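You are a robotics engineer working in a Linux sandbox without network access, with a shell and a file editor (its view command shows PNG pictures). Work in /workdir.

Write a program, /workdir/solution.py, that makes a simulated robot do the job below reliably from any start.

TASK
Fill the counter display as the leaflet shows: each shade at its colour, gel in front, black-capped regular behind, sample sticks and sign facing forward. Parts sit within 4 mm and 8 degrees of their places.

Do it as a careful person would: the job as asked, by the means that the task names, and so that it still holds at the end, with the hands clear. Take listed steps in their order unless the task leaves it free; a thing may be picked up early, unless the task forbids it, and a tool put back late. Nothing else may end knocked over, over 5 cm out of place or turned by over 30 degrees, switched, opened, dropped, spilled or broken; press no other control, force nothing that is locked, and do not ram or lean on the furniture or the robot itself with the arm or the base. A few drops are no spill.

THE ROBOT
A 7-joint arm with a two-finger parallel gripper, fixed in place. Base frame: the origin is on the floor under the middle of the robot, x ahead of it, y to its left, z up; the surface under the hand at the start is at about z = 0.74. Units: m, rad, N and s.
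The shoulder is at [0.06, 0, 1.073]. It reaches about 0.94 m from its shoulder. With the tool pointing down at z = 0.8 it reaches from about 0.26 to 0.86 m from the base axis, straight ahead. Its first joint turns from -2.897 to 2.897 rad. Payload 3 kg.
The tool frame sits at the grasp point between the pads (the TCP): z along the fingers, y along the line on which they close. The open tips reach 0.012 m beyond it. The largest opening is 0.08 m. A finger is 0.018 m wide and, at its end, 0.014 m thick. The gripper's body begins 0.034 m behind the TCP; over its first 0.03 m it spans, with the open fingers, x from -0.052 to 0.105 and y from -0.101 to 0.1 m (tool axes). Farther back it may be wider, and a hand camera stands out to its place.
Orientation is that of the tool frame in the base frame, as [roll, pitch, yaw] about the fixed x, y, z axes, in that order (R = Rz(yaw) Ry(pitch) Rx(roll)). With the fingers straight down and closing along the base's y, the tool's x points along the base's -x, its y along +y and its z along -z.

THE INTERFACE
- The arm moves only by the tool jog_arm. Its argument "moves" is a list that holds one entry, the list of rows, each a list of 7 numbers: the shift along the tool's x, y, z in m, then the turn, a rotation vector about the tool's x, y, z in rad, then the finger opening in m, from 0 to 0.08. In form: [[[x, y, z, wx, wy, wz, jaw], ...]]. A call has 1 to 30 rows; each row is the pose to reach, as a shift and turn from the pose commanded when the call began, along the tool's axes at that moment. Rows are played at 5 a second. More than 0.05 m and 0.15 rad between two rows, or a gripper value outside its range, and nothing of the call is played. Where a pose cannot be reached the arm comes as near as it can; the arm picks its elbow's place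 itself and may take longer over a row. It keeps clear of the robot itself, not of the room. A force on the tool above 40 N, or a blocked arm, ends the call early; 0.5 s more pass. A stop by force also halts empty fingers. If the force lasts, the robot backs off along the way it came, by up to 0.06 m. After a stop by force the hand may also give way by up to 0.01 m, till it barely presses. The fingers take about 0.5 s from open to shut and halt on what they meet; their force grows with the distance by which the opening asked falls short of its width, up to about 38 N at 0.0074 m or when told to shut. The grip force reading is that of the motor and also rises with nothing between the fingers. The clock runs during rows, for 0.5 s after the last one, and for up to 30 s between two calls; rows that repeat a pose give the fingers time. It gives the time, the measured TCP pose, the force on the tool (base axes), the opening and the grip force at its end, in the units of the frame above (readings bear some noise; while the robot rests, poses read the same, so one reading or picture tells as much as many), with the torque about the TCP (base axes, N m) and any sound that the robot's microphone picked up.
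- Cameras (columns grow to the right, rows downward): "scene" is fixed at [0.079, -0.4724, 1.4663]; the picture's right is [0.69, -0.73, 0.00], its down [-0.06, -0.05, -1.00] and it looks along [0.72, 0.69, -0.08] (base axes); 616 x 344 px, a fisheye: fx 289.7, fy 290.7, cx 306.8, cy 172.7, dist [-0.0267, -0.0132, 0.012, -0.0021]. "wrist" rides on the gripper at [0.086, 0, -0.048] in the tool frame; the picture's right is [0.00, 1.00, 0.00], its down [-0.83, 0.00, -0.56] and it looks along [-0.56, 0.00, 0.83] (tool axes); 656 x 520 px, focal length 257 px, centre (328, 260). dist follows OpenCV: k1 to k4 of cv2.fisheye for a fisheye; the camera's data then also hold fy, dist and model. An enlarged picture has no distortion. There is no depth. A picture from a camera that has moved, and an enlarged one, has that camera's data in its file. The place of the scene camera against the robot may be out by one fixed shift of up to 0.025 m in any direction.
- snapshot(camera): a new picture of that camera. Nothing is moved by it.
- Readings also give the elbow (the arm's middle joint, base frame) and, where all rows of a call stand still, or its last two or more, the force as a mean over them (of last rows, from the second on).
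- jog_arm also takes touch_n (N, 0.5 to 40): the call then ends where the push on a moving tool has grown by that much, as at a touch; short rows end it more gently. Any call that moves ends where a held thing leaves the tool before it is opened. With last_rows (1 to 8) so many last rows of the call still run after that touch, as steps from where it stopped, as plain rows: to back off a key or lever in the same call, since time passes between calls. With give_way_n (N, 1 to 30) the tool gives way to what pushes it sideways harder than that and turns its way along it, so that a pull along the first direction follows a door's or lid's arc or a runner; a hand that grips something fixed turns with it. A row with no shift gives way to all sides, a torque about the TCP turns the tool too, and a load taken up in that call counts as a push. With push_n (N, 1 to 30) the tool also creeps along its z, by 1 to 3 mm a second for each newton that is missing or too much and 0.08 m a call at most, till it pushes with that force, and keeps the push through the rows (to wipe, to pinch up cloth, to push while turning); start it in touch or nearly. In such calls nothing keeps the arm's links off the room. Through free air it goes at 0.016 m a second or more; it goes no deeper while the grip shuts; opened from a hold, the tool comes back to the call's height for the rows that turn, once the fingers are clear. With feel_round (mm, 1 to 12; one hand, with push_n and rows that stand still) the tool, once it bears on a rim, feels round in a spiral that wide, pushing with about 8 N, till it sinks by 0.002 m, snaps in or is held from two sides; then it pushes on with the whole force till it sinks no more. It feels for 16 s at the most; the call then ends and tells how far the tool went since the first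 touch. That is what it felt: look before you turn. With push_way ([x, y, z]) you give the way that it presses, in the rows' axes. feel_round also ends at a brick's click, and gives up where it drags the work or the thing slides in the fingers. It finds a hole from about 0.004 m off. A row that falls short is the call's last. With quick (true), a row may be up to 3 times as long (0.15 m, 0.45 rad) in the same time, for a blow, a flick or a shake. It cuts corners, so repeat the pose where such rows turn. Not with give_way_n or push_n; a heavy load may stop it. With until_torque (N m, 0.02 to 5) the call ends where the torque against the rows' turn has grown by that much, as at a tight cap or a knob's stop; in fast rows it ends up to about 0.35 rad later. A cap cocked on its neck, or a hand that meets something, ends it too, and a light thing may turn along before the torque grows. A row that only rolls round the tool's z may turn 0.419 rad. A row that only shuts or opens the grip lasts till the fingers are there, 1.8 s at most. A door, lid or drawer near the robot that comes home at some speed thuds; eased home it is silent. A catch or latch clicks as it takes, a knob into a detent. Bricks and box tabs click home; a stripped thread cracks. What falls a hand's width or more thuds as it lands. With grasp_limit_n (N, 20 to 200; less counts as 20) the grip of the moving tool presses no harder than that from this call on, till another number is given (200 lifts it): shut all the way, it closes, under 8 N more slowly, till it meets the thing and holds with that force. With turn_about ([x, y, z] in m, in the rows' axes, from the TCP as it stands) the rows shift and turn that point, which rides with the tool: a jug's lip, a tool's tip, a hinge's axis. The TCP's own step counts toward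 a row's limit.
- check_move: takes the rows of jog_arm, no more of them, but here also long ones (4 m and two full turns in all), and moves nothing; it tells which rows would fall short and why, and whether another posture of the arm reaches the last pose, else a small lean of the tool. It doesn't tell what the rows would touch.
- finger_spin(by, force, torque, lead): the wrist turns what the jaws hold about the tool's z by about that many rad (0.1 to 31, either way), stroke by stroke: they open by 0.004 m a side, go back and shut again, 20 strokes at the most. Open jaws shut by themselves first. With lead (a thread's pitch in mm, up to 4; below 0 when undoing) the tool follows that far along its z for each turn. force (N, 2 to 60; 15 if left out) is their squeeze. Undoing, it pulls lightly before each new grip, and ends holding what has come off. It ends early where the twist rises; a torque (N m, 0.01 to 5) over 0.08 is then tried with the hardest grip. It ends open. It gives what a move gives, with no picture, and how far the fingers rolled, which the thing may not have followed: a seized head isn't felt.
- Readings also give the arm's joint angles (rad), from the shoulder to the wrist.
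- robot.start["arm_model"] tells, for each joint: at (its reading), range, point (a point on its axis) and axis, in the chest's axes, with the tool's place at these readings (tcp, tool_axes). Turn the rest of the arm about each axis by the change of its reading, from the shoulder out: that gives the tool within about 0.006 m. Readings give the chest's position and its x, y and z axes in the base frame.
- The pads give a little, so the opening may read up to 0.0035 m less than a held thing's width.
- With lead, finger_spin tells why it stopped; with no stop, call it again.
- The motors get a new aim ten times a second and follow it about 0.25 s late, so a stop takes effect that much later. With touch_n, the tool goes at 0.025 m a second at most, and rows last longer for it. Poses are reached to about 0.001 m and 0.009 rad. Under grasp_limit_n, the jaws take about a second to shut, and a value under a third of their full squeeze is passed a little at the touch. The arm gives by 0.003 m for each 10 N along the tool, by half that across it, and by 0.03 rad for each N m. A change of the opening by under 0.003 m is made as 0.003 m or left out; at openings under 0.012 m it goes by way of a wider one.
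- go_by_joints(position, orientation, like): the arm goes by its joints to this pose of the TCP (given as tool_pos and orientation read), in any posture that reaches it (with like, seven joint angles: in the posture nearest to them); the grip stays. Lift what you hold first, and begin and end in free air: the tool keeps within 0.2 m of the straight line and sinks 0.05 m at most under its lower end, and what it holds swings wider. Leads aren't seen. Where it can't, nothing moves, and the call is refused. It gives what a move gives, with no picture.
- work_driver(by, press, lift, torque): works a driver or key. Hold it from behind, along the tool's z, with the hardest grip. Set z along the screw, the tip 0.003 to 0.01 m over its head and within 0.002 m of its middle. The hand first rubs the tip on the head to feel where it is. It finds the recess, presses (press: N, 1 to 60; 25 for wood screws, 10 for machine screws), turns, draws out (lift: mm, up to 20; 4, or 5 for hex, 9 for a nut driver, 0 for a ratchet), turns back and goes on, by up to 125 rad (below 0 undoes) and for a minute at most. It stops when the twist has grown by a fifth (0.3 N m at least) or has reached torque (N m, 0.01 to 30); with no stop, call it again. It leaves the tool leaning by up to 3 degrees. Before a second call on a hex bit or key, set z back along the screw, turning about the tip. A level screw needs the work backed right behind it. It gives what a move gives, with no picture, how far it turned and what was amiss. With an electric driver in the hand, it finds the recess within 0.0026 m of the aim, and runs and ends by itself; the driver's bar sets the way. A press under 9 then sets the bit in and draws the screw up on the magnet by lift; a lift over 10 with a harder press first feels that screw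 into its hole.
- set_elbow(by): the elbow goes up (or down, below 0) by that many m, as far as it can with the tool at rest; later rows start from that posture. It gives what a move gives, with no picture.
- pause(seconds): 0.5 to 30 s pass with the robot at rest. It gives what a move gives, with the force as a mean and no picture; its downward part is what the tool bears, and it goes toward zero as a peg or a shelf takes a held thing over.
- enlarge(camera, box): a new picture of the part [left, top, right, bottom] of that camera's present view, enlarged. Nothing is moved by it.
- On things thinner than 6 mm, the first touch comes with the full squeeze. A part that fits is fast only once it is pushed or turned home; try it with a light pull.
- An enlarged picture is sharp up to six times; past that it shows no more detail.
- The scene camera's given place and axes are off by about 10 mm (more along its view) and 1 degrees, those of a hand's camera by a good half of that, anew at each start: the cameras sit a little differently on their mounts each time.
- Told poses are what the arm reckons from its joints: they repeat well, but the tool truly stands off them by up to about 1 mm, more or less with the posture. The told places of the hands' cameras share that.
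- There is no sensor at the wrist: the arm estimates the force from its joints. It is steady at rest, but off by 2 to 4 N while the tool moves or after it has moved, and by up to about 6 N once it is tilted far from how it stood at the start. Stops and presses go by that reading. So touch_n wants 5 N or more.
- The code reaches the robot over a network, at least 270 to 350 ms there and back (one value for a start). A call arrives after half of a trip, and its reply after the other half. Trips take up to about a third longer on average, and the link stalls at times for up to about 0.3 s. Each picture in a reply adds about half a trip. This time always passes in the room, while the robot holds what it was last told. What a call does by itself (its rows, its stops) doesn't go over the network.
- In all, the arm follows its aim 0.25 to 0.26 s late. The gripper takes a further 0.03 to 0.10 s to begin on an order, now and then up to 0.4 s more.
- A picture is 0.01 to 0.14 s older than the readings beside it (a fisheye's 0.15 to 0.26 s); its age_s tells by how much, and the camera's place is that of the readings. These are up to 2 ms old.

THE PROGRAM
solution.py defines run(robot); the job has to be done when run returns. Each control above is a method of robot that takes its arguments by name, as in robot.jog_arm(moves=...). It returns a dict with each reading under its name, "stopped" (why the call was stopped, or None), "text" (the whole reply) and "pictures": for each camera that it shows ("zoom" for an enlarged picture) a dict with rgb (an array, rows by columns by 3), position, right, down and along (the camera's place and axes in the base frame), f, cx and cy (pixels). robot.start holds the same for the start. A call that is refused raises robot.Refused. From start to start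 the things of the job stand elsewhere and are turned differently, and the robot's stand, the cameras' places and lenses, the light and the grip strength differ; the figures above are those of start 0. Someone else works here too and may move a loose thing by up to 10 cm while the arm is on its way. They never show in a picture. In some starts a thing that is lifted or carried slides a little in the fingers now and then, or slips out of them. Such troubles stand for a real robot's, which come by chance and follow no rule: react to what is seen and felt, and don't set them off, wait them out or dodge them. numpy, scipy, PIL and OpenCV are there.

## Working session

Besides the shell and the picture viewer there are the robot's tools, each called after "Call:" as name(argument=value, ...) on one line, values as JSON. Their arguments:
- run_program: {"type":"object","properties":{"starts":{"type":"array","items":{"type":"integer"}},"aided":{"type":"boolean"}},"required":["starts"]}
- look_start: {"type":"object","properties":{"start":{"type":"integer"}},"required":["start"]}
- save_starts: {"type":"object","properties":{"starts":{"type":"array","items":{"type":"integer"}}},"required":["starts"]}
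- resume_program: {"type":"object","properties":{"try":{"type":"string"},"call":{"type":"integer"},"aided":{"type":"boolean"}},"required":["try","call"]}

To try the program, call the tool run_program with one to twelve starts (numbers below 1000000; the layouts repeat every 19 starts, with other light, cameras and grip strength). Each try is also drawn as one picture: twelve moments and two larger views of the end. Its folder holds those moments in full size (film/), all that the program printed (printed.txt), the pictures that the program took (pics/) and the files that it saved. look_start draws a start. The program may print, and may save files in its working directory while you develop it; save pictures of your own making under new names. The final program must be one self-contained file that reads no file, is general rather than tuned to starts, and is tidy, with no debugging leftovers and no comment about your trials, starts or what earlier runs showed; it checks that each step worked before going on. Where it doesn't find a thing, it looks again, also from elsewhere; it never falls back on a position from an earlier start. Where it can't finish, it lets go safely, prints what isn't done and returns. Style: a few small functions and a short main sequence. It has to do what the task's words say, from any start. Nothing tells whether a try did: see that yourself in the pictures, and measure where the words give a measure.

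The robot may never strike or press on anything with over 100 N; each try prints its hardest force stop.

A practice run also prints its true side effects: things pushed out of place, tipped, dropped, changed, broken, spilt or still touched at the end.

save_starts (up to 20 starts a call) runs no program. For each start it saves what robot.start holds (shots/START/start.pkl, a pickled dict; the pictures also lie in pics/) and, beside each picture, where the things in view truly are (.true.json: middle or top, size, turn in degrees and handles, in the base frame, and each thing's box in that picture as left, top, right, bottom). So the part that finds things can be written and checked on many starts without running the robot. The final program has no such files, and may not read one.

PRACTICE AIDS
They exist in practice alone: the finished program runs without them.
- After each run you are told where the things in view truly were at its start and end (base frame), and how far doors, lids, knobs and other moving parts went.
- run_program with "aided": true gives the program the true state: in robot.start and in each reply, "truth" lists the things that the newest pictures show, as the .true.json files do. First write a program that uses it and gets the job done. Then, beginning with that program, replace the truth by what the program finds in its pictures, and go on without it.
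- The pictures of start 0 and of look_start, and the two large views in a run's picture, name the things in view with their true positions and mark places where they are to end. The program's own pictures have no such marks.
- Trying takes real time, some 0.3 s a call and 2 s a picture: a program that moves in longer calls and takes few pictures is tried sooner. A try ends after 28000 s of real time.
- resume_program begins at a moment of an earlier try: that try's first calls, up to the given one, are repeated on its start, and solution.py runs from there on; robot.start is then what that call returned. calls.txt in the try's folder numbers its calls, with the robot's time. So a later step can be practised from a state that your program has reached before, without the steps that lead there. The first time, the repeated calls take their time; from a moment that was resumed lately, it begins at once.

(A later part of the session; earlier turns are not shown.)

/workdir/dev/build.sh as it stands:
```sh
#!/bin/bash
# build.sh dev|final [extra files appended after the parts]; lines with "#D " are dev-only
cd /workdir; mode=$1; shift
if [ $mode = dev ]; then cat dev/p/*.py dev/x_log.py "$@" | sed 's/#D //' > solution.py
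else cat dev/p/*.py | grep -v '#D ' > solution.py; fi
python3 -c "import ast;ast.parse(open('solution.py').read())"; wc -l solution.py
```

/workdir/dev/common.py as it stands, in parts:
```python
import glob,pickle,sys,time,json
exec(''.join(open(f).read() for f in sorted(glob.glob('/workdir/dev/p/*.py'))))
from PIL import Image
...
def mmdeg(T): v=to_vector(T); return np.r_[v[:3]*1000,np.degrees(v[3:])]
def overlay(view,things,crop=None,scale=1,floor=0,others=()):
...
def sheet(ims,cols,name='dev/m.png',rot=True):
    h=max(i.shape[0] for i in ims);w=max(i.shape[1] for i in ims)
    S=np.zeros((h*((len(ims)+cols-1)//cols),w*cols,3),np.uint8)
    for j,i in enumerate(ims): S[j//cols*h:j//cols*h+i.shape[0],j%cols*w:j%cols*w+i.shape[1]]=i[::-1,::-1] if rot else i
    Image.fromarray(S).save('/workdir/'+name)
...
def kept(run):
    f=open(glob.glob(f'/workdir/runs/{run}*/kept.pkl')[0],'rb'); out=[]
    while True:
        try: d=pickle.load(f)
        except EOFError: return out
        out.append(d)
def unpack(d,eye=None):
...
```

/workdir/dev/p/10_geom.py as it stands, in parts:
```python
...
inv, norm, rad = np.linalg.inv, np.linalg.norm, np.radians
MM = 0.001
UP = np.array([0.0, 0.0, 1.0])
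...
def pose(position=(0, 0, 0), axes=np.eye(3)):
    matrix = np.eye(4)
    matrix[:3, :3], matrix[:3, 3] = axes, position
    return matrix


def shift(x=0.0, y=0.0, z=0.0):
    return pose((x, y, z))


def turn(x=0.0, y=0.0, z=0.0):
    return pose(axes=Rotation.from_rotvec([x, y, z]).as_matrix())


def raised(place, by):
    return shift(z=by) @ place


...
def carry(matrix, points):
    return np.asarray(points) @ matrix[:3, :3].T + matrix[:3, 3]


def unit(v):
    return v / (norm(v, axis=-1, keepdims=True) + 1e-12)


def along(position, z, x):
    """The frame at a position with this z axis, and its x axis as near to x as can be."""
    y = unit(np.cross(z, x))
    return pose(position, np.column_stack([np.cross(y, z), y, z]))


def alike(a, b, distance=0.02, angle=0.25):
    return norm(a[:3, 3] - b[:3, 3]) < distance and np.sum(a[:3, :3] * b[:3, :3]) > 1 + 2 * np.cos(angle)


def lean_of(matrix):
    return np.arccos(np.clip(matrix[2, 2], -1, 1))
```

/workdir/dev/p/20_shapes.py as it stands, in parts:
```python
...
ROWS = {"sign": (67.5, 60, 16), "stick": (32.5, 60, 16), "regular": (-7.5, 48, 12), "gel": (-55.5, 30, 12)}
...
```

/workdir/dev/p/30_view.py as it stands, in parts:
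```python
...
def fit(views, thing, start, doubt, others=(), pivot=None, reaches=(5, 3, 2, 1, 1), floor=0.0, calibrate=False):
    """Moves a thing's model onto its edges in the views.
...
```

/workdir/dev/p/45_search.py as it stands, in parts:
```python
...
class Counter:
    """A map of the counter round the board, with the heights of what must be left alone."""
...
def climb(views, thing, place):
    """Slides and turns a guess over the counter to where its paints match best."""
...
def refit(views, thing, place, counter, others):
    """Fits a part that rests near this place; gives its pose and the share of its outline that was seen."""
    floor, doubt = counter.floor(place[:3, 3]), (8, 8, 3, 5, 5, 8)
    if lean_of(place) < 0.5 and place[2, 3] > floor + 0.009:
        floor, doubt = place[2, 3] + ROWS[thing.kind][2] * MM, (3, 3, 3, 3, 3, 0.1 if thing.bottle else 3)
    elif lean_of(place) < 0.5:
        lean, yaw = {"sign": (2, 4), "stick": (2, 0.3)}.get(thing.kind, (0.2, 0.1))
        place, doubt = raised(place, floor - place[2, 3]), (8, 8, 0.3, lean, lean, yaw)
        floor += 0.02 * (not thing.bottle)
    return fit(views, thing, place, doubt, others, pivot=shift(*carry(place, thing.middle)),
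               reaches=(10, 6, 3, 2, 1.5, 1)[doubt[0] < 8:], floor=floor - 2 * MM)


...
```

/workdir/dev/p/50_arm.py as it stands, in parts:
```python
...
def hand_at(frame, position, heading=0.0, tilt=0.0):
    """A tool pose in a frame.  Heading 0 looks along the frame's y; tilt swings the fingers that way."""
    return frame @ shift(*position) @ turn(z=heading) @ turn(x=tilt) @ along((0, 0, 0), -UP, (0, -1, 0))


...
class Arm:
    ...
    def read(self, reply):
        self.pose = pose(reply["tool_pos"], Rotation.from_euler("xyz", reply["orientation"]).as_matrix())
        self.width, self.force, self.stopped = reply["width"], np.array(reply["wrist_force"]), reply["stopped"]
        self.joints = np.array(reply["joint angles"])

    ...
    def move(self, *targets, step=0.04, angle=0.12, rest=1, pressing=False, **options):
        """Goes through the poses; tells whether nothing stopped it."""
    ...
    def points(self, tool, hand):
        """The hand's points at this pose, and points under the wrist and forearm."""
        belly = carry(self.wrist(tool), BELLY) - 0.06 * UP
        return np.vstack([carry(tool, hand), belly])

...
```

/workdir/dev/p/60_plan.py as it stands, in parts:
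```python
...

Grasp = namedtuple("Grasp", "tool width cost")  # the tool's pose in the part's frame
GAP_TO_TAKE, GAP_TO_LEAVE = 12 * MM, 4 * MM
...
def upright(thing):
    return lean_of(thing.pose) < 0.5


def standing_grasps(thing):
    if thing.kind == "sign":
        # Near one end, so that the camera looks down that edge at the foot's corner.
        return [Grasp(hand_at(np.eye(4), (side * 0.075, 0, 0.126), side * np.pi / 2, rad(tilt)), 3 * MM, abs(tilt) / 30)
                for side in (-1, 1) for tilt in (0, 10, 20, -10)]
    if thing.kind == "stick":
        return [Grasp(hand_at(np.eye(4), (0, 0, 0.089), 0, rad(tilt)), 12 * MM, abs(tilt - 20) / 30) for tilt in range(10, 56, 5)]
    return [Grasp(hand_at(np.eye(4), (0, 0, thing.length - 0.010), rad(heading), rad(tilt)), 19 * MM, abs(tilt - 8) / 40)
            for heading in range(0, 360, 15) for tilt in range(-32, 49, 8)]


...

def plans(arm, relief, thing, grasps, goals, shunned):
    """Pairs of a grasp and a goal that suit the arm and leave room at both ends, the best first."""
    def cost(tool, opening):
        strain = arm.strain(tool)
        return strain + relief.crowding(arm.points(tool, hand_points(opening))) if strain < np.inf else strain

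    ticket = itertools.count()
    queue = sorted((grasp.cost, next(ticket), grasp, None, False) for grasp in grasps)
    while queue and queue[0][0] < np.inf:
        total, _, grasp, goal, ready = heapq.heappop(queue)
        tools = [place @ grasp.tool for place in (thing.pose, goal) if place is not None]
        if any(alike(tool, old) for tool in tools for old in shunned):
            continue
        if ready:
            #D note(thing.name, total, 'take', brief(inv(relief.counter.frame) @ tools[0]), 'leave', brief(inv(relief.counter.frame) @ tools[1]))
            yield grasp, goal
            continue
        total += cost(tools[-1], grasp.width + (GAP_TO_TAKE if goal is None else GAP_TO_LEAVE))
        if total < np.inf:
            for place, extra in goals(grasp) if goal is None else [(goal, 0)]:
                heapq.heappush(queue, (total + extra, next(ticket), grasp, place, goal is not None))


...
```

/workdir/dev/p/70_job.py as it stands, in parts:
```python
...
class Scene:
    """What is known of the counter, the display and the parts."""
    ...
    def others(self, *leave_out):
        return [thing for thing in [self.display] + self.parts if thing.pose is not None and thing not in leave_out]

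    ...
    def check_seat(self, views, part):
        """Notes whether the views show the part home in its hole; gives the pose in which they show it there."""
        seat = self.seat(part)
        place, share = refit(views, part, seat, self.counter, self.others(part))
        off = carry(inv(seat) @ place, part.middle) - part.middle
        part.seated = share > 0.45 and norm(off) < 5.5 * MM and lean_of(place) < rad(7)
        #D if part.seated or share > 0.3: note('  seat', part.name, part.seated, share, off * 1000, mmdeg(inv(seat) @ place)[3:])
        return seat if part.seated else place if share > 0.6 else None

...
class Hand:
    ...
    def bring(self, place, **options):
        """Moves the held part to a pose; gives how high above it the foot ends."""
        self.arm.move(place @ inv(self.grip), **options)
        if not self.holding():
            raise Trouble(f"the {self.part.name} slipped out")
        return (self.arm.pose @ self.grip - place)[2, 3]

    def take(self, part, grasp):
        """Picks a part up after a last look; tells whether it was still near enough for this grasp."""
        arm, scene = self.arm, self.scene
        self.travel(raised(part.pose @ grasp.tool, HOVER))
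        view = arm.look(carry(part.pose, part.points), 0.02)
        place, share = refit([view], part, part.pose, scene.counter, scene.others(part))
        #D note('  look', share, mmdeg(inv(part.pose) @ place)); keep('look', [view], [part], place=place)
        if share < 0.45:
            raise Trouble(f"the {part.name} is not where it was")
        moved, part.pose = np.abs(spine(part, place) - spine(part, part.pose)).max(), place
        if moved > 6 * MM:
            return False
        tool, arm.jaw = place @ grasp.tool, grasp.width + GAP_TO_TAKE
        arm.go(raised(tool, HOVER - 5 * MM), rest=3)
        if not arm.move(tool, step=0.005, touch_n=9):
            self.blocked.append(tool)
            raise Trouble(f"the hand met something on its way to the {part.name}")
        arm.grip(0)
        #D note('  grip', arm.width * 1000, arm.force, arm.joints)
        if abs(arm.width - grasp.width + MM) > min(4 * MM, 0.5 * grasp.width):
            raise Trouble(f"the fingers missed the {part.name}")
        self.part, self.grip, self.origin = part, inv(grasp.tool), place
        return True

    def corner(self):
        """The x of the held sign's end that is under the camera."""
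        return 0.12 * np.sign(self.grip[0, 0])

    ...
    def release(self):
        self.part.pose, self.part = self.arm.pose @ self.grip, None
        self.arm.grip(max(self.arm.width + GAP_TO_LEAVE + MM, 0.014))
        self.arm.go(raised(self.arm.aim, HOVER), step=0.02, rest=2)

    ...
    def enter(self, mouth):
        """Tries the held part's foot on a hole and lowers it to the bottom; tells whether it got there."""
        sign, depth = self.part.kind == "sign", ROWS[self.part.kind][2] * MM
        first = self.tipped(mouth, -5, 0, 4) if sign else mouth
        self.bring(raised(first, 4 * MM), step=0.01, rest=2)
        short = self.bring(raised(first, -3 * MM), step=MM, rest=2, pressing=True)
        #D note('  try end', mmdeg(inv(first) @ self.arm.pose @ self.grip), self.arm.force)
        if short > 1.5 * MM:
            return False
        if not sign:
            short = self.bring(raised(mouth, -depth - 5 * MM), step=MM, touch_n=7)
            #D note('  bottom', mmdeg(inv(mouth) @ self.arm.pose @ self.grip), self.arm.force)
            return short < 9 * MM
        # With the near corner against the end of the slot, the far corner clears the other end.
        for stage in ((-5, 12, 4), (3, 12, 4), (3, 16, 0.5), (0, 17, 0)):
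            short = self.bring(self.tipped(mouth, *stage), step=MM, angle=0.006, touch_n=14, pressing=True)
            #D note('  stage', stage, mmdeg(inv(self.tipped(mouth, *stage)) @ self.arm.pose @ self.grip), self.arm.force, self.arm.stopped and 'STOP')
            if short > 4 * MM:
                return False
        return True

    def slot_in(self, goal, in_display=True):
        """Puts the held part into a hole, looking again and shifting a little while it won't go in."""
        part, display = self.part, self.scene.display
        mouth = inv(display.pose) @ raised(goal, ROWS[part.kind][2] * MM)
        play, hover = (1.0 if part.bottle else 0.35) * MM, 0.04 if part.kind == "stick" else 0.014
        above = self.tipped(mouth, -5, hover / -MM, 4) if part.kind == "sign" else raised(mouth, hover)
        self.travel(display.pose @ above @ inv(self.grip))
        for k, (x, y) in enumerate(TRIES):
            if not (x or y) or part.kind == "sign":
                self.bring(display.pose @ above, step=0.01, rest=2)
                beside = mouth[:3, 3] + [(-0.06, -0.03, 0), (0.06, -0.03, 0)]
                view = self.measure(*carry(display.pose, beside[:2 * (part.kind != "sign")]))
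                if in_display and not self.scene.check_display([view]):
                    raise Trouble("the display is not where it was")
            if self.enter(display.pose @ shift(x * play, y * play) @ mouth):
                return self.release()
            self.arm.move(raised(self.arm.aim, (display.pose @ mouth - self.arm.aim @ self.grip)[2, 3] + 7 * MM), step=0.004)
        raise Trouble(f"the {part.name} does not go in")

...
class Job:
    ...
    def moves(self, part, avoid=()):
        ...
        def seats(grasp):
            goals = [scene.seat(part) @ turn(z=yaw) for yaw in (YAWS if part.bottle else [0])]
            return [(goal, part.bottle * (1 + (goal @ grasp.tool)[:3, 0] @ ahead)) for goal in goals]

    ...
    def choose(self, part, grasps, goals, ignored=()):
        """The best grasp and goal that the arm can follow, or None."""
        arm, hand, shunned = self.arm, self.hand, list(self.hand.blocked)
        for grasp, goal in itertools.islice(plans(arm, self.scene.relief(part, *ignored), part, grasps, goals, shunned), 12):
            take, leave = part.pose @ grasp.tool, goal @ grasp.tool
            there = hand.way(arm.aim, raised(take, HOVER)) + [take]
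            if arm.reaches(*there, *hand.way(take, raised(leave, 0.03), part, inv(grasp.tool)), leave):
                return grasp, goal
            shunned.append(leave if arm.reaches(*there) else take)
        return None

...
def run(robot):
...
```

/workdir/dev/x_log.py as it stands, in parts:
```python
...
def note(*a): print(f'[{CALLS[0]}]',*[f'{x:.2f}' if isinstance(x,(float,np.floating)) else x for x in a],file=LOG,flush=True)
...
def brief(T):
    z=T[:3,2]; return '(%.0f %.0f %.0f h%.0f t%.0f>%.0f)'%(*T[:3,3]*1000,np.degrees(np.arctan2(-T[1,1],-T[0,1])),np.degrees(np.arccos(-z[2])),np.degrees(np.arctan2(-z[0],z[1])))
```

```bash
cd /workdir; python3 - <<'E'
def sub(path,a,b):
    p='/workdir/dev/p/'+path; s=open(p).read(); assert a in s,(path,a); open(p,'w').write(s.replace(a,b))
sub('45_search.py','''    floor, doubt = counter.floor(place[:3, 3]), (8, 8, 3, 5, 5, 8)
    if lean_of(place) < 0.5 and place[2, 3] > floor + 0.009:
        floor, doubt = place[2, 3] + ROWS[thing.kind][2] * MM, (3, 3, 3, 3, 3, 0.1 if thing.bottle else 3)
    elif lean_of(place) < 0.5:
        lean, yaw = {"sign": (2, 4), "stick": (2, 0.3)}.get(thing.kind, (0.2, 0.1))
        place, doubt = raised(place, floor - place[2, 3]), (8, 8, 0.3, lean, lean, yaw)
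        floor += 0.02 * (not thing.bottle)
    return fit(views, thing, place, doubt, others, pivot=shift(*carry(place, thing.middle)),
               reaches=(10, 6, 3, 2, 1.5, 1)[doubt[0] < 8:], floor=floor - 2 * MM)
''','''    floor, doubt, hidden = counter.floor(place[:3, 3]), (8, 8, 3, 5, 5, 8), 0.0
    if lean_of(place) < 0.5 and place[2, 3] > floor + 0.015:  # in the display
        doubt, hidden = (2, 2, 3, 2, 2, 0.3), place[2, 3] + ROWS[thing.kind][2] * MM
    elif lean_of(place) < 0.5 and thing.bottle:
        place, doubt = raised(place, floor - place[2, 3]), (8, 8, 0.3, 0.2, 0.2, 0.1)
    elif lean_of(place) < 0.5:  # in a rack
        place, hidden = raised(place, floor - place[2, 3]), floor + 0.02
        doubt = (8, 8, 0.3, 2, 2, 4 if thing.kind == "sign" else 0.3)
    return fit(views, thing, place, doubt, others, pivot=shift(*carry(place, thing.middle)),
               reaches=(10, 6, 3, 2, 1.5, 1) if doubt[0] > 2 else (6, 4, 2, 1.5, 1), floor=hidden)
''')
sub('70_job.py','''            self.arm.move(raised(self.arm.aim, (display.pose @ mouth - self.arm.aim @ self.grip)[2, 3] + 7 * MM), step=0.004)
''','''            lowest = carry(self.arm.aim @ self.grip, part.points)[:, 2].min()
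            self.arm.move(raised(self.arm.aim, (display.pose @ mouth)[2, 3] + 7 * MM - lowest), step=0.004)
''')
E
cat > dev/t15.py <<'E'
exec(open('/workdir/dev/common.py').read())
for r in sys.argv[1:]:
  K=kept(r); C=None
  for d in K:
    if d['tag'] in('survey','end'):
        V,th=unpack(d); V=V[-5:]; S=Scene(); S.display=th[0]; S.counter=C=C or Counter(th[0].pose,V)
        for t in S.parts:
            for u in th:
                if u.name==t.name: t.pose=u.pose
        out=[]
        for t in S.parts:
            seat=S.seat(t); there=t.pose is not None and norm(t.pose[:3,3]-seat[:3,3])<0.01
            p,sh=refit(V,t,seat,C,S.others(t)); off=carry(inv(seat)@p,t.middle)-t.middle
            out.append(f"{t.name[:2]}{t.kind[0].upper()}{'+' if there else '-'}{sh:.2f}"+(f"({norm(off)*1000:.1f},{np.degrees(lean_of(p)):.0f})" if there or sh>.35 else ''))
        print(r,d['call'],len(V),' '.join(out))
E
python3 dev/t15.py 010_start15 010_start9 010_start14
```

```text
010_start15 16 5 siS-0.08 piS-0.03 orS-0.06 yeS-0.07 grS-0.07 blS-0.07 puS-0.05 piR-0.05 orR-0.06 yeR-0.06 grR-0.07 blR-0.06 puR-0.09 piG-0.19 orG-0.20 yeG-0.19 grG-0.27 blG-0.24 puG-0.26
010_start15 273 5 siS+0.69(1.8,1) piS+0.82(2.1,2) orS+0.74(2.3,2) yeS+0.79(2.4,2) grS+0.75(2.1,1) blS+0.78(2.0,2) puS+0.86(3.1,2) piR+0.83(1.4,1) orR+0.80(1.4,0) yeR+0.85(1.3,0) grR+0.82(1.5,0) blR+0.80(0.8,0) puR+0.82(1.5,1) piG+0.27(9.6,0) orG+0.25(9.5,0) yeG+0.32(9.5,0) grG-0.25 blG-0.25 puG-0.20
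010_start15 319 1 siS+0.51(1.0,0) piS+0.80(1.3,1) orS+0.81(1.3,0) yeS+0.66(0.6,0) grS+0.44(0.6,0) blS+0.75(1.2,0) puS+0.84(1.7,1) piR+0.79(1.1,0) orR+0.82(1.3,0) yeR+0.88(1.5,0) grR+0.72(1.3,0) blR+0.81(1.2,0) puR+0.87(1.2,0) piG+0.23(10.4,0) orG+0.34(9.7,0) yeG+0.31(9.7,0) grG+0.41(9.6,0) blG+0.34(9.6,0) puG+0.21(9.7,0)
010_start9 16 5 siS-0.12 piS-0.03 orS-0.06 yeS-0.05 grS-0.07 blS-0.06 puS-0.06 piR-0.06 orR-0.05 yeR-0.07 grR-0.06 blR-0.04 puR-0.06 piG-0.21 orG-0.22 yeG-0.23 grG-0.26 blG-0.25 puG-0.21
010_start9 139 5 siS+0.76(1.9,1) piS+0.80(2.7,3) orS+0.68(2.3,1) yeS+0.72(2.0,2) grS+0.63(1.8,1) blS+0.74(2.0,2) puS+0.83(2.2,2) piR+0.83(1.1,0) orR-0.06 yeR-0.09 grR-0.08 blR-0.06 puR-0.09 piG-0.19 orG-0.21 yeG-0.22 grG-0.23 blG-0.22 puG-0.22
010_start14 18 5 siS-0.10 piS-0.04 orS-0.06 yeS-0.08 grS-0.06 blS-0.08 puS-0.07 piR-0.07 orR-0.03 yeR-0.05 grR-0.06 blR-0.04 puR-0.07 piG-0.18 orG-0.18 yeG-0.17 grG-0.22 blG-0.19 puG-0.21
010_start14 174 5 siS-0.08 piS-0.05 orS-0.07 yeS-0.07 grS-0.06 blS-0.07 puS-0.05 piR-0.07 orR-0.05 yeR-0.06 grR-0.09 blR-0.06 puR-0.10 piG-0.21 orG-0.20 yeG-0.19 grG-0.23 blG-0.22 puG-0.17
010_start14 580 1 siS-0.03 piS+0.78(0.8,0) orS+0.88(0.4,0) yeS-0.00 grS+0.85(1.0,0) blS+0.76(1.9,1) puS+0.76(1.6,1) piR+0.87(0.8,0) orR+0.88(0.8,0) yeR+0.86(0.9,0) grR-0.12 blR+0.84(0.9,0) puR+0.85(0.7,0) piG+0.26(10.4,0) orG+0.29(10.4,0) yeG+0.31(10.5,0) grG+0.40(10.4,0) blG+0.36(10.4,0) puG+0.27(10.6,0)
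```

```bash
cd /workdir; python3 - <<'E'
def sub(path,a,b):
    p='/workdir/dev/p/'+path; s=open(p).read(); assert a in s,(path,a); open(p,'w').write(s.replace(a,b))
sub('45_search.py','''    if lean_of(place) < 0.5 and place[2, 3] > floor + 0.015:  # in the display
''','''    display = next(other for other in others if other.kind == "display")
    if lean_of(place) < 0.5 and np.all(np.abs((inv(display.pose) @ place)[:2, 3]) < (0.158, 0.08)):
''')
sub('70_job.py','part.seated = share > 0.45','part.seated = share > 0.42')
E
python3 dev/t15.py 010_start15 | cut -d' ' -f1,2,17-; dev/build.sh dev
```

```text
010_start15 16 piG-0.12 orG-0.11 yeG-0.18 grG-0.15 blG-0.13 puG-0.20
010_start15 273 piG+0.74(1.7,0) orG+0.71(1.8,0) yeG+0.77(1.8,0) grG-0.14 blG-0.17 puG-0.15
010_start15 319 piG+0.70(1.8,0) orG+0.80(2.0,0) yeG+0.73(2.1,0) grG+0.85(1.9,0) blG+0.72(1.9,0) puG+0.66(2.0,0)
1188 solution.py
```

Call:
run_program(starts=[14,9], aided=true)

```text
start 14: the program ran to its end; ended at 1080 s after 485 calls; force stops 0; side effects: none; picture: runs/011_start14/film.png
truly, at the start (base frame, m): stepped counter display middle [0.24, 0.625, 0.774], turned 0.0 degrees; pink gel tester middle [0.433, 0.532, 0.787], turned -81.0 degrees; pink regular tester middle [0.035, 0.69, 0.79], turned 0.0 degrees; pink sample stick middle [0.468, 0.767, 0.798], turned 0.0 degrees; orange gel tester middle [0.608, 0.561, 0.779], turned 131.0 degrees; orange regular tester middle [-0.028, 0.625, 0.79], turned 34.0 degrees; orange sample stick middle [0.012, 0.767, 0.798], turned 0.0 degrees; yellow gel tester middle [0.029, 0.529, 0.787], turned -159.0 degrees; yellow regular tester middle [0.557, 0.481, 0.782], turned 30.0 degrees; yellow sample stick middle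 [0.511, 0.767, 0.798], turned 0.0 degrees; green gel tester middle [-0.043, 0.692, 0.787], turned -148.0 degrees; green regular tester middle [0.603, 0.688, 0.756], turned -89.0 degrees; green sample stick middle [0.055, 0.767, 0.798], turned 0.0 degrees; blue gel tester middle [0.079, 0.452, 0.755], turned 5.0 degrees; blue regular tester middle [0.445, 0.69, 0.79], turned 17.0 degrees; blue sample stick middle [-0.031, 0.767, 0.798], turned 0.0 degrees
truly, at the end (base frame, m): stepped counter display middle [0.24, 0.625, 0.774], turned 0.0 degrees; pink gel tester middle [0.129, 0.57, 0.797], turned -156.0 degrees; pink regular tester middle [0.129, 0.617, 0.818], turned 60.0 degrees; pink sample stick middle [0.129, 0.658, 0.834], turned 0.0 degrees; orange gel tester middle [0.173, 0.57, 0.797], turned 56.0 degrees; orange regular tester middle [0.173, 0.618, 0.818], turned -27.0 degrees; orange sample stick middle [0.173, 0.658, 0.834], turned 0.0 degrees; yellow gel tester middle [0.217, 0.57, 0.797], turned -84.0 degrees; yellow regular tester middle [0.217, 0.618, 0.818], turned -30.0 degrees; yellow sample stick middle [0.217, 0.654, 0.834], turned 0.0 degrees; green gel tester middle [0.261, 0.569, 0.797], turned 138.0 degrees; green regular tester middle [0.261, 0.617, 0.818], turned -110.0 degrees; green sample stick middle [0.261, 0.658, 0.834], turned 0.0 degrees; blue gel tester middle [0.305, 0.569, 0.797], turned -147.0 degrees; blue regular tester middle [0.305, 0.617, 0.818], turned 17.0 degrees; blue sample stick middle [0.305, 0.658, 0.834], turned 0.0 degrees
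purple stick: the hand met something on its way to the purple stick
green regular: the green regular is not where it was
green regular: the fingers missed the green regular
Not done: purple stick

start 9: the program ran to its end; ended at 1296 s after 544 calls; force stops 0; side effects: none; picture: runs/011_start9/film.png
truly, at the start (base frame, m): stepped counter display middle [0.625, -0.09, 0.774], turned -90.0 degrees; pink gel tester middle [0.412, -0.296, 0.779], turned -126.0 degrees; pink regular tester middle [0.69, 0.115, 0.79], turned -90.0 degrees; pink sample stick middle [0.767, -0.318, 0.798], turned -90.0 degrees; orange gel tester middle [0.625, -0.358, 0.787], turned -124.0 degrees; orange regular tester middle [0.626, 0.197, 0.79], turned 15.0 degrees; orange sample stick middle [0.767, 0.138, 0.798], turned -90.0 degrees; yellow gel tester middle [0.56, 0.115, 0.787], turned -124.0 degrees; yellow regular tester middle [0.508, -0.439, 0.782], turned -64.0 degrees; yellow sample stick middle [0.767, -0.361, 0.798], turned -90.0 degrees; green gel tester middle [0.741, 0.279, 0.756], turned 178.0 degrees; green regular tester middle [0.693, -0.423, 0.782], turned -167.0 degrees; green sample stick middle [0.767, 0.095, 0.798], turned -90.0 degrees; blue gel tester middle [0.625, 0.115, 0.787], turned -107.0 degrees; blue regular tester middle [0.69, -0.295, 0.79], turned -73.0 degrees; blue sample stick middle [0.767, 0.181, 0.798], turned -90.0 degrees
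truly, at the end (base frame, m): stepped counter display middle [0.625, -0.09, 0.774], turned -90.0 degrees; pink gel tester middle [0.569, 0.02, 0.797], turned 145.0 degrees; pink regular tester middle [0.617, 0.021, 0.818], turned -31.0 degrees; pink sample stick middle [0.658, 0.02, 0.834], turned -90.0 degrees; orange gel tester middle [0.569, -0.024, 0.797], turned -105.0 degrees; orange regular tester middle [0.617, -0.024, 0.818], turned -89.0 degrees; orange sample stick middle [0.658, -0.024, 0.834], turned -90.0 degrees; yellow gel tester middle [0.57, -0.068, 0.797], turned -64.0 degrees; yellow regular tester middle [0.617, -0.068, 0.818], turned -146.0 degrees; yellow sample stick middle [0.643, -0.096, 0.806], turned -149.0 degrees; green gel tester middle [0.57, -0.113, 0.797], turned 142.0 degrees; green regular tester middle [0.618, -0.113, 0.818], turned -168.0 degrees; green sample stick middle [0.654, -0.112, 0.834], turned -90.0 degrees; blue gel tester middle [0.57, -0.156, 0.797], turned -32.0 degrees; blue regular tester middle [0.617, -0.157, 0.818], turned -117.0 degrees; blue sample stick middle [0.658, -0.156, 0.834], turned -90.0 degrees
yellow stick: the arm was stopped (stopped in row 25: the held thing left the tool; the commanded pose is now the measured one)
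orange gel: the arm was stopped (stopped in row 5: the held thing left the tool; the commanded pose is now the measured one)
green gel: the green gel is not where it was
Not done: yellow stick
```

```bash
cd /workdir; ls runs | tail -3; sed -n 1,22p runs/011_start14/log.txt | cut -c1-150; echo ...; grep -n -B3 -A8 "TROUBLE" runs/011_start14/log.txt | grep -v "  seat\|display" | cut -c1-150 | head -60
```

```text
010_start9
011_start14
011_start9
[19] display [238.38 624.41 740.04  -0.09   0.     0.06] 0.85 eye [ 3.06 -0.59  2.15 -0.05  0.3  -0.07]
[19]   display 0.85 [-0.    0.02  0.01]
[19]   found green regular 0.76 [321.1   61.79  16.9   68.83  70.97  70.46]
[19]   found blue gel 0.85 [-161.29 -134.21   15.81   91.11    0.54    0.36]
[19] sign 0.44 take (-75 153 134 h-90 t0>5) leave (-75 67 170 h-90 t0>-168)
[22]   look 0.74 [ 0.37 -2.02  0.34 -0.87 -0.02 -0.39]
[25]   grip 3.00 [0.3 0.8 1.5] [ 1.5   1.04 -0.11  0.95  0.1   1.17  1.4 ]
[28]   held 0.79 [-0.81 -0.26  0.24 -0.2   0.25 -0.13]
[28]   display 0.93 [-0.03  0.14 -0.29]
[30]   try end [ 0.19 -0.38 -2.74 -0.16 -0.18 -0.14] [ 1.5 -0.2 -1.1]
[31]   stage (-5, 12, 4) [ 0.38  0.18 -0.04 -0.04 -0.18 -0.14] [ 0.8  0.3 -0.6] None
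[32]   stage (3, 12, 4) [ 3.09  0.    1.19 -0.22 -0.81 -0.14] [4.2 0.4 0. ] None
[33]   stage (3, 16, 0.5) [ 0.89 -0.59  1.49 -0.31 -0.36  0.03] [ 3.8 -0.4  2.7] None
[34]   stage (0, 17, 0) [-1.07 -0.07  1.34 -0.03  0.12  0.1 ] [-0.2 -1.1  2.4] None
[38]   seat sign True 0.97 [-0.74  4.24  0.34] [-2.53 -0.1  -0.  ]
[38] pink stick 3.19 take (228 143 97 h0 t31>0) leave (-110 32 133 h0 t30>0)
[41]   look 0.84 [ 0.17  0.62 -0.01  1.52 -0.07  0.  ]
[44]   grip 12.20 [ 3.  -2.1  0.7] [ 1.04  1.2   0.04  0.92  0.46  0.57 -0.87]
[48]   held 0.94 [ 2.52 -0.25 -0.38  0.09 -1.28 -0.04]
[48]   display 0.97 [0.07 0.07 0.21]
[50]   try end [ 0.4   0.72 -1.06  0.22 -0.24  0.01] [-0.9 -1.4  3.8]
[53]   try end [ 0.75 -0.07 -2.64 -0.13  0.12  0.38] [ 1.2 -3.1  0.8]
...
63-[133] purple stick 2.36 take (185 142 97 h0 t26>0) leave (110 33 133 h0 t25>0)
64-[136]   look 0.88 [ 0.21  0.37  0.07  2.52 -0.06  0.01]
65:[138] TROUBLE the hand met something on its way to the purple stick
73-[151]   found green regular 0.77 [321.72  61.91  16.51  68.64  71.61  70.59]
--
107-[212]   set down 0.08
108-[214] green regular 0.43 take (56 -226 19 h60 t51>-120) leave (122 -243 69 h30 t40>30)
109-[218]   look 0.23 [ 2.13 -0.87  2.4  -0.46  1.35 -0.13]
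110:[218] TROUBLE the green regular is not where it was
--
136-[241] green regular 5.01 take (100 -252 19 h-74 t44>106) leave (-295 -230 19 h-38 t44>142)
137-[244]   look 0.83 [-0.01  1.82 -0.66  5.35 -0.25  0.24]
138-[247]   grip 41.60 [ 0.6 -1.  -1.4] [ 1.39  0.79 -0.6   1.96  0.72  1.33  0.07]
139:[247] TROUBLE the fingers missed the green regular
140-[251] unwind [ 1.54  0.18 -0.8   1.82  0.37  1.86  0.44]
141-[252]    to [ 1.31  0.06 -0.06  1.92  0.    1.17 -0.31] [-0.29 -0.29  0.24  0.1   0.17  0.24]
```

```bash
cd /workdir; sed -n 1,18p runs/011_start9/log.txt | cut -c1-150; echo ...; grep -n -B4 -A12 "TROUBLE" runs/011_start9/log.txt | grep -v "  seat\|display" | cut -c1-150 | head -60
```

```text
[17] display [625.76 -89.53 740.69  -0.12  -0.1  -90.04] 0.85 eye [ 6.25 -4.14 -4.19  0.03  0.72  0.63]
[17]   display 0.84 [-0.08  0.01 -0.01]
[17]   found green gel 0.71 [-330.45  114.55   17.72   68.93  -72.15  -70.56]
[17]   found purple gel 0.78 [-330.92  -64.57   17.59   71.31  -69.4   -67.43]
[17] sign 0.00 take (75 152 134 h90 t1>-0) leave (75 68 170 h90 t0>152)
[20]   look 0.89 [-0.31 -0.9   0.23 -0.34  0.16  0.04]
[23]   grip 3.00 [ 1.1  0.8 -0.1] [-0.14  0.81 -0.12  1.37  0.11  0.97 -1.85]
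[26]   held 0.83 [-1.41  0.37 -0.18 -0.18  0.74 -0.28]
[26]   display 0.93 [ 0.16  0.04 -0.16]
[28]   try end [ 0.12 -0.35 -2.44  0.01  0.09  0.13] [-0.6  1.8 -1.3]
[29]   stage (-5, 12, 4) [-0.13 -0.72 -0.25 -0.29  0.09  0.08] [-0.9  1.1 -0.3] None
[30]   stage (3, 12, 4) [-4.14 -0.64  1.36 -0.16  0.95  0.08] [-0.5  6.   0. ] None
[31]   stage (3, 16, 0.5) [-2.27 -0.61  2.24 -0.06  0.5   0.37] [-0.8  4.   2. ] None
[32]   stage (0, 17, 0) [ 0.98 -0.26  1.68  0.05 -0.21  0.37] [-1.   0.8  3.3] None
[36]   seat sign True 0.94 [ 0.94 -2.72 -0.37] [3.14 0.02 0.02]
[36] pink stick 2.32 take (228 143 97 h0 t26>0) leave (-110 32 133 h0 t25>0)
[39]   look 0.92 [ 0.14  0.14  0.01  1.47 -0.11  0.01]
[42]   grip 12.20 [0.1 1.4 0.6] [-0.39  0.85 -0.03  1.54  0.61  0.36 -0.93]
...
34-[69] yellow stick 0.77 take (271 143 97 h0 t16>0) leave (-22 32 133 h-0 t15>0)
35-[72]   look 0.91 [ 0.28 -0.07  0.02  1.33 -0.06  0.  ]
36-[75]   grip 12.20 [-0.4  0.8  0.3] [-0.48  0.94 -0.02  1.31  0.27  0.63 -0.68]
37-[76]   ! jog_arm stopped in row 25: the held thing left the tool; the commanded pose is now the measured one []
38:[76] TROUBLE the arm was stopped (stopped in row 25: the held thing left the tool; the commanded pose is now the measured one)
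43-[90]   found yellow stick 0.31 [-25.33  21.64   7.7   -0.16   0.16   0.  ]
44-[90]   found yellow gel 0.60 [-204.74  -64.73    8.11   -0.04   -0.01    0.  ]
45-[90]   found green gel 0.67 [-330.37  114.43   17.72   69.27  -73.11  -70.81]
46-[90]   found purple gel 0.82 [-330.88  -64.63   17.04   71.09  -69.35  -67.44]
--
166-[321] orange gel 1.43 take (269 1 75 h75 t8>75) leave (-65 -56 86 h0 t8>0)
167-[324]   look 0.95 [-0.26 -0.68  0.01  0.03 -0.08  0.  ]
168-[327]   grip 17.80 [ 0.3  1.3 -0.7] [-1.09  0.84  0.58  1.66 -0.39  0.83 -1.69]
169-[328]   ! jog_arm stopped in row 5: the held thing left the tool; the commanded pose is now the measured one []
170:[328] TROUBLE the arm was stopped (stopped in row 5: the held thing left the tool; the commanded pose is now the measured one)
175-[342]   found yellow stick 0.29 [ 45.37 -69.55   8.45  70.85 -67.41 -66.39]
--
209-[385]   held 0.40 [ 0. -0.  0.  0.  0. -0.]
210-[387]   set down 0.67
211-[389] green gel 0.30 take (341 -186 18 h54 t52>-126) leave (322 -243 62 h31 t40>31)
212-[392]   look 0.29 [-1.15 -0.55  5.16 -0.87  5.56 -0.23]
213:[392] TROUBLE the green gel is not where it was
218-[405]   found yellow stick 0.31 [-11.35 -28.37   8.11  -0.03   0.01  -0.  ]
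```

```bash
cd /workdir; cat > dev/t16.py <<'E'
exec(open('/workdir/dev/common.py').read())
# t16 run:call[:view] ...
ims=[]
for a in sys.argv[3:]:
    r,c,*k=a.split(':')
    for d in kept(r):
        if str(d['call'])==c:
            V,th=unpack(d); v=V[int(k[0]) if k else 0]
            if 'place' in d: th[0].pose=d['place']
            ims.append(overlay(v,[t for t in th if t.pose is not None] if len(th)<3 else [],scale=float(sys.argv[2])))
sheet(ims,int(sys.argv[1]))
E
python3 dev/t16.py 3 0.7 011_start9:77 011_start9:90:0 011_start14:139 011_start14:218 011_start14:244 011_start9:392; grep -h "  held" runs/01[01]_*/log.txt | tr -d '[]' | awk '{if (($6>3||$6<-3)||($8>4||$8<-4)) print}' | cut -c1-70; grep -h "seat .* stick" runs/011_start9/log.txt | tail -5 | cut -c1-100
```

```text
263   held 0.93  1.72 -0.01 -0.53  0.08 -4.16 -0.04 display 0.98 -0.31
198   held 0.58 -1.86  0.11  0.28 -0.27 16.99  0.08
209   held 0.79  0.75 -0.47 -0.18  0.12 -4.37 -0.04
[544]   seat pink stick True 0.81 [-0.16  2.14 -0.26] [-1.4   0.78  0.  ]
[544]   seat orange stick True 0.76 [0.16 1.62 0.23] [-0.71  0.53  0.  ]
[544]   seat green stick True 0.65 [ 0.18 -1.79 -1.92] [1.05 0.45 0.  ]
[544]   seat blue stick True 0.71 [-0.26  1.38 -0.03] [-0.3  -0.41 -0.  ]
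[544]   seat purple stick True 0.77 [-0.33  1.5   0.19] [-1.26 -0.6   0.  ]
```

View /workdir/dev/m.png

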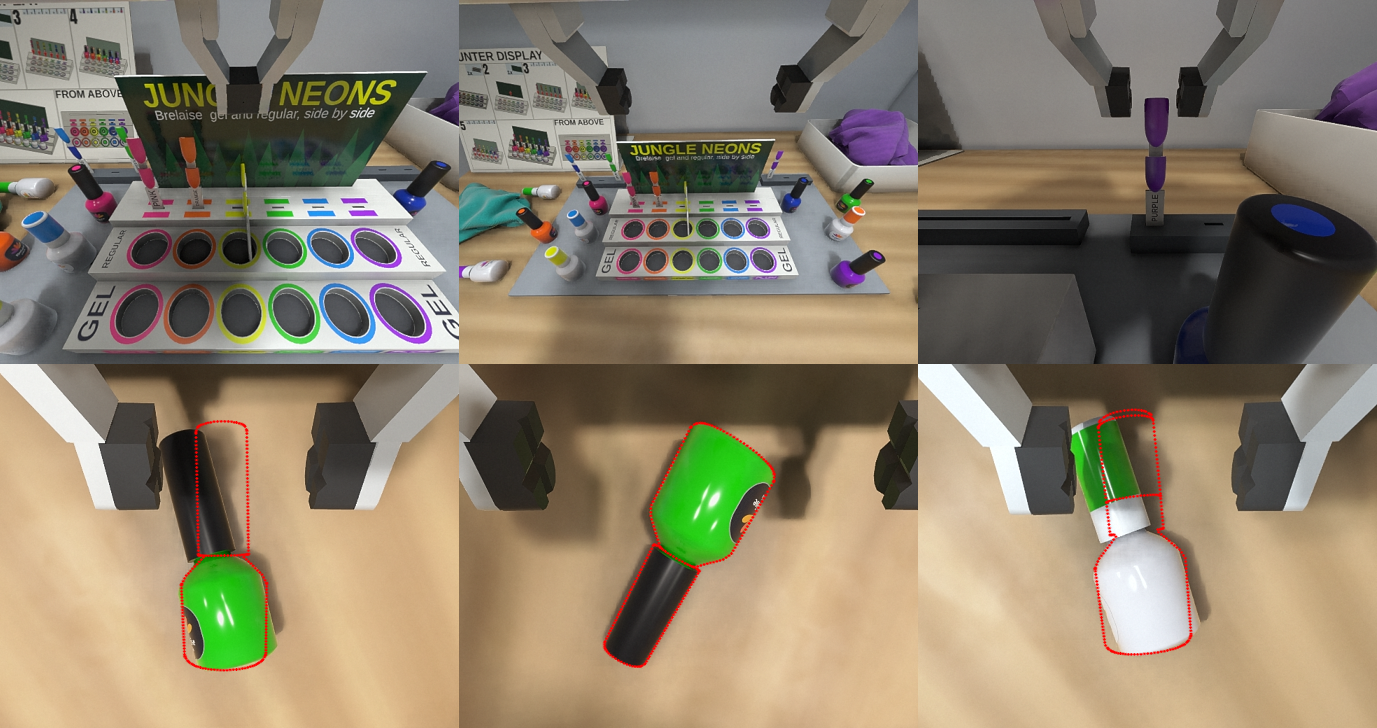

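```bash
cd /workdir; cat > dev/t17.py <<'E'
exec(open('/workdir/dev/common.py').read())
K=kept('011_start14'); S=[d for d in K if d['tag']=='survey'][0]; _,th=unpack(S); F=th[0].pose
d=[d for d in K if d['call']==139][0]; V,_=unpack(d); T=V[0].tool
print('tool',mmdeg(inv(F)@T)[:3])
b=[t for t in th if t.name=='blue regular'][0]
top=b.points[b.points[:,2]>0.083]; P=carry(inv(T)@b.pose,top)*1000
print(P.min(0),P.max(0),P[np.argmin(P[:,2])])
for t in d['truth']:
    if 'stick' in t['name'] or 'blue reg' in t['name']: print(t['name'],t['centre'],t.get('tilt'),t['size'])
for t in K[-1]['truth']:
    if 'stick' in t['name']: print(t['name'],t['centre'],t.get('tilt'))
E
python3 dev/t17.py; ls runs/011_start14/film; python3 -c "
from PIL import Image; print(Image.open('/workdir/runs/011_start14/film.png').size)"
```

```text
tool [183.75 139.62 112.52]
[ 67.21 -29.87 -21.53] [ 81.74 -13.27 -13.5 ] [ 81.74 -21.58 -21.53]
pink sample stick [0.129, 0.658, 0.834] 2 [0.012, 0.004, 0.1]
orange sample stick [0.173, 0.658, 0.834] 2 [0.012, 0.004, 0.1]
yellow sample stick [0.218, 0.654, 0.834] 3 [0.012, 0.004, 0.1]
green sample stick [0.262, 0.658, 0.834] 3 [0.012, 0.004, 0.1]
blue regular tester [0.445, 0.69, 0.79] 0 [0.033, 0.033, 0.084]
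blue sample stick [0.305, 0.658, 0.834] 2 [0.012, 0.004, 0.1]
pink sample stick [0.129, 0.658, 0.834] 2
orange sample stick [0.173, 0.658, 0.834] 3
yellow sample stick [0.217, 0.654, 0.834] 3
green sample stick [0.261, 0.658, 0.834] 3
blue sample stick [0.305, 0.658, 0.834] 3
00_0s.png
01_47s.png
02_89s.png
03_116s.png
04_176s.png
05_252s.png
06_351s.png
07_484s.png
08_671s.png
09_785s.png
10_923s.png
11_1080s.png
(1280, 1000)
```

View /workdir/runs/011_start9/film.png

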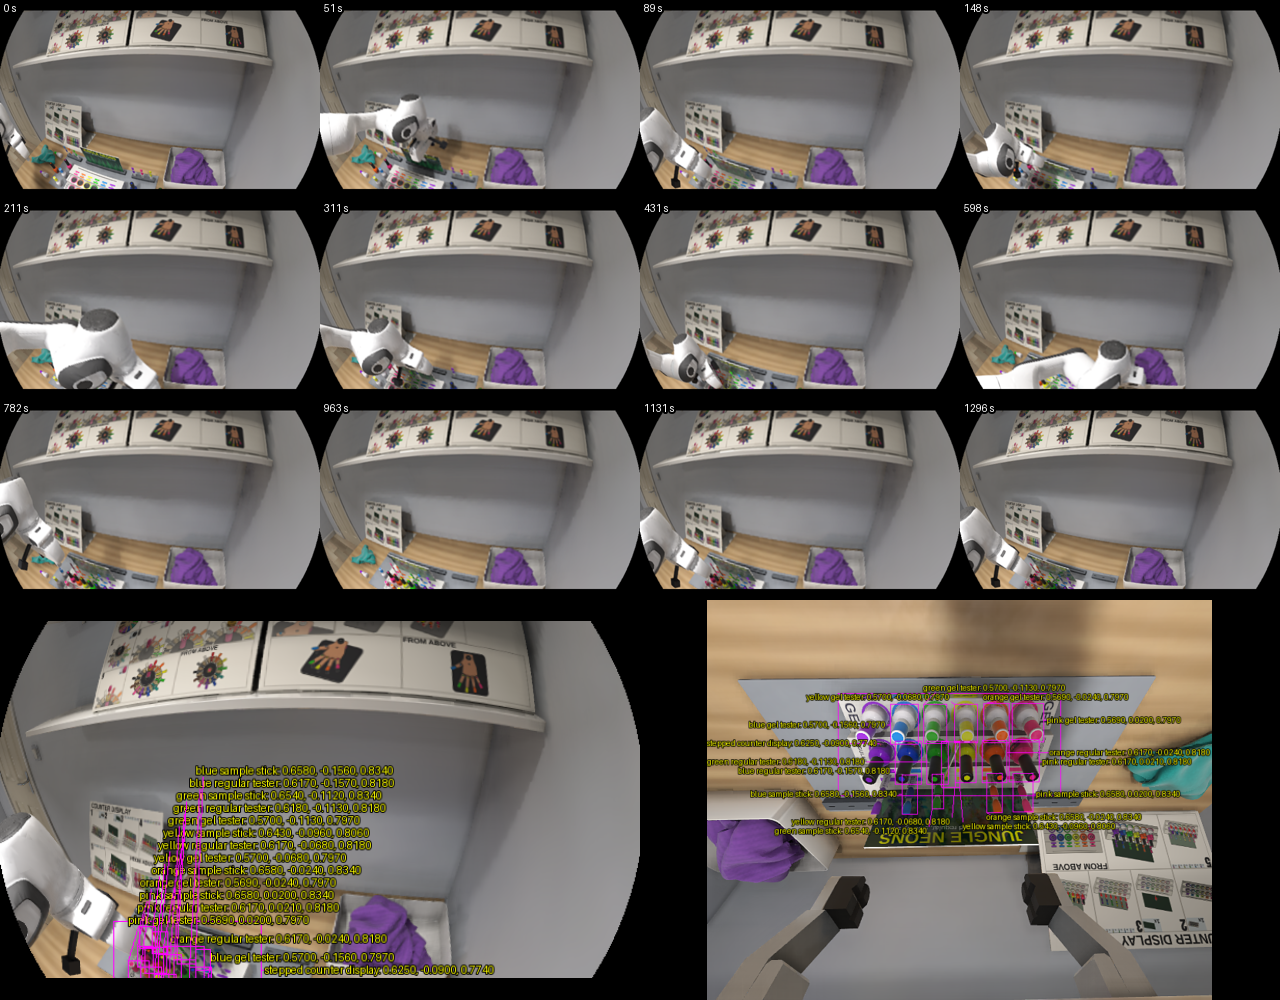

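```bash
cd /workdir; cat > dev/ed.py <<'E'
def sub(path,a,b):
    p='/workdir/dev/p/'+path; s=open(p).read(); assert s.count(a)>=1,(path,a); open(p,'w').write(s.replace(a,b))
E
python3 - <<'E'
exec(open('/workdir/dev/ed.py').read())
sub('10_geom.py','angle=0.25):','angle=0.16):')
sub('60_plan.py','''Grasp = namedtuple("Grasp", "tool width cost")  # the tool's pose in the part's frame''',
 '''# The tool's pose in the part's frame as the fingers close, and once they have lined the part up.
Grasp = namedtuple("Grasp", "tool hold width cost")''')
s=open('/workdir/dev/p/60_plan.py').read()
a=s.index('def standing_grasps'); b=s.index('def plans(')
s=s[:a]+'''def grasp_at(tool, width, cost):
    """A grasp; the closing fingers centre the part's axis between them and turn it square to them."""
    axis, point = tool[2, :3], carry(inv(tool), UP * tool[2, 3])
    squared = shift(point[0], 0, point[2]) @ turn(*np.cross(axis, unit(axis * (1, 0, 1)))) @ shift(*-point)
    return Grasp(tool, tool @ inv(squared), width * MM, cost)


def standing_grasps(thing):
    if thing.kind == "sign":
        # Near one end, so that the camera looks down that edge at the foot's corner.
        return [grasp_at(hand_at(np.eye(4), (side * 0.075, 0, 0.126), side * np.pi / 2, rad(tilt)), 3, abs(tilt) / 30)
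                for side in (-1, 1) for tilt in (0, 10, 20, -10)]
    if thing.kind == "stick":
        return [grasp_at(hand_at(np.eye(4), (0, 0, 0.089), 0, rad(tilt)), 12, abs(tilt - 20) / 30) for tilt in range(10, 56, 5)]
    return [grasp_at(hand_at(np.eye(4), (0, 0, thing.length - 0.010), rad(heading), rad(tilt)), 19, abs(tilt - 8) / 40)
            for heading in range(0, 360, 15) for tilt in range(-32, 49, 8)]


def lying_grasps(thing, to_stand):
    """Grasps across a lying part: slanting over its top end to stand it up, or any that shifts it."""
    level = inv(thing.pose) @ along(thing.pose[:3, 3], thing.pose[:3, 2], np.cross(thing.pose[:3, 2], UP))
    top = (thing.length - 0.015, 19 if thing.bottle else 12)
    if to_stand:
        choices = itertools.product([top], (0,), (40, 45, 50), (0,), (0,))
    else:
        choices = itertools.product([top, (0.015, 33 if thing.bottle else 12)], (0, 1), range(45, 136, 15),
                                    range(-24, 25, 8) if thing.bottle else (0,), (0, -15, 15) if thing.bottle else (0,))
    return [grasp_at(hand_at(level @ shift(0, -up * MM, at) @ turn(y=rad(skew)), (0, 0, 0), rad(roll), rad(slant))
                     @ turn(z=flip * np.pi), width, up / 10 + abs(roll) / 24 + abs(skew) / 10 + abs(slant - 90) / 90 * (not to_stand))
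            for (at, width), flip, slant, roll, skew in choices for up in (0, 3, 6, 9)]


'''+s[b:]
open('/workdir/dev/p/60_plan.py','w').write(s)
sub('60_plan.py','tools = [place @ grasp.tool for place in (thing.pose, goal) if place is not None]','tools = [thing.pose @ grasp.tool] + ([] if goal is None else [goal @ grasp.hold])')
sub('70_job.py','self.part, self.grip, self.origin = part, inv(grasp.tool), place','self.part, self.grip, self.origin = part, inv(grasp.hold), place')
sub('70_job.py','(goal @ grasp.tool)[:3, 0]','(goal @ grasp.hold)[:3, 0]')
sub('70_job.py','take, leave = part.pose @ grasp.tool, goal @ grasp.tool','take, leave = part.pose @ grasp.tool, goal @ grasp.hold')
sub('70_job.py','part, inv(grasp.tool)), leave)','part, inv(grasp.hold)), leave)')
sub('70_job.py','''        #D note('  look', share''','''        if share < 0.6 and not upright(part):  # it may have rolled
            rolled = refit([view], part, climb([view], part, part.pose), scene.counter, scene.others(part))
            place, share = max((place, share), rolled, key=lambda pair: pair[1])
        #D note('  look', share''')
sub('70_job.py','return seat if part.seated else place if share > 0.6 else None','return place if part.seated or share > 0.6 else None')
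sub('70_job.py','''            if short > 4 * MM:
                return False
        return True
''','''            if short > 4 * MM:
                return False
        # Left leaning forward in its slot, the sign leaves more room at the racks behind it.
        self.bring(raised(mouth, -depth) @ turn(x=rad(1.8)), step=MM, pressing=True)
        return True
''')
sub('70_job.py','arm, hand, shunned = self.arm, self.hand, list(self.hand.blocked)','arm, hand, shunned = self.arm, self.hand, [] if ignored else list(self.hand.blocked)')
sub('70_job.py','''        self.part.pose, self.part = self.arm.pose @ self.grip, None
''','''        self.part.pose, self.part, self.blocked = self.arm.pose @ self.grip, None, []
''')
sub('70_job.py','''            self.blocked.append(tool)
''','''            self.blocked.append(tool)
            #D note('  blocked', mmdeg(inv(tool) @ arm.pose), arm.force, arm.stopped[:30])
''')
E
dev/build.sh dev
cat > dev/brief.sh <<'E'
#!/bin/bash
# brief.sh run... : the unusual lines of a log
for r in "$@"; do for d in /workdir/runs/$r*/; do echo "== $(basename $d) tries $(grep -c 'try end' $d/log.txt) takes $(grep -c '  grip' $d/log.txt) $(tail -1 $d/log.txt | cut -c1-40)"
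grep "TROUBLE\|GIVE\|  !\|blocked\|make room\|seat .* False\|STOP" $d/log.txt | grep -v "arm was stopped" | cut -c1-${W:-120} | head -${N:-14}; done; done
E
chmod +x dev/brief.sh
```

```text
1202 solution.py
```

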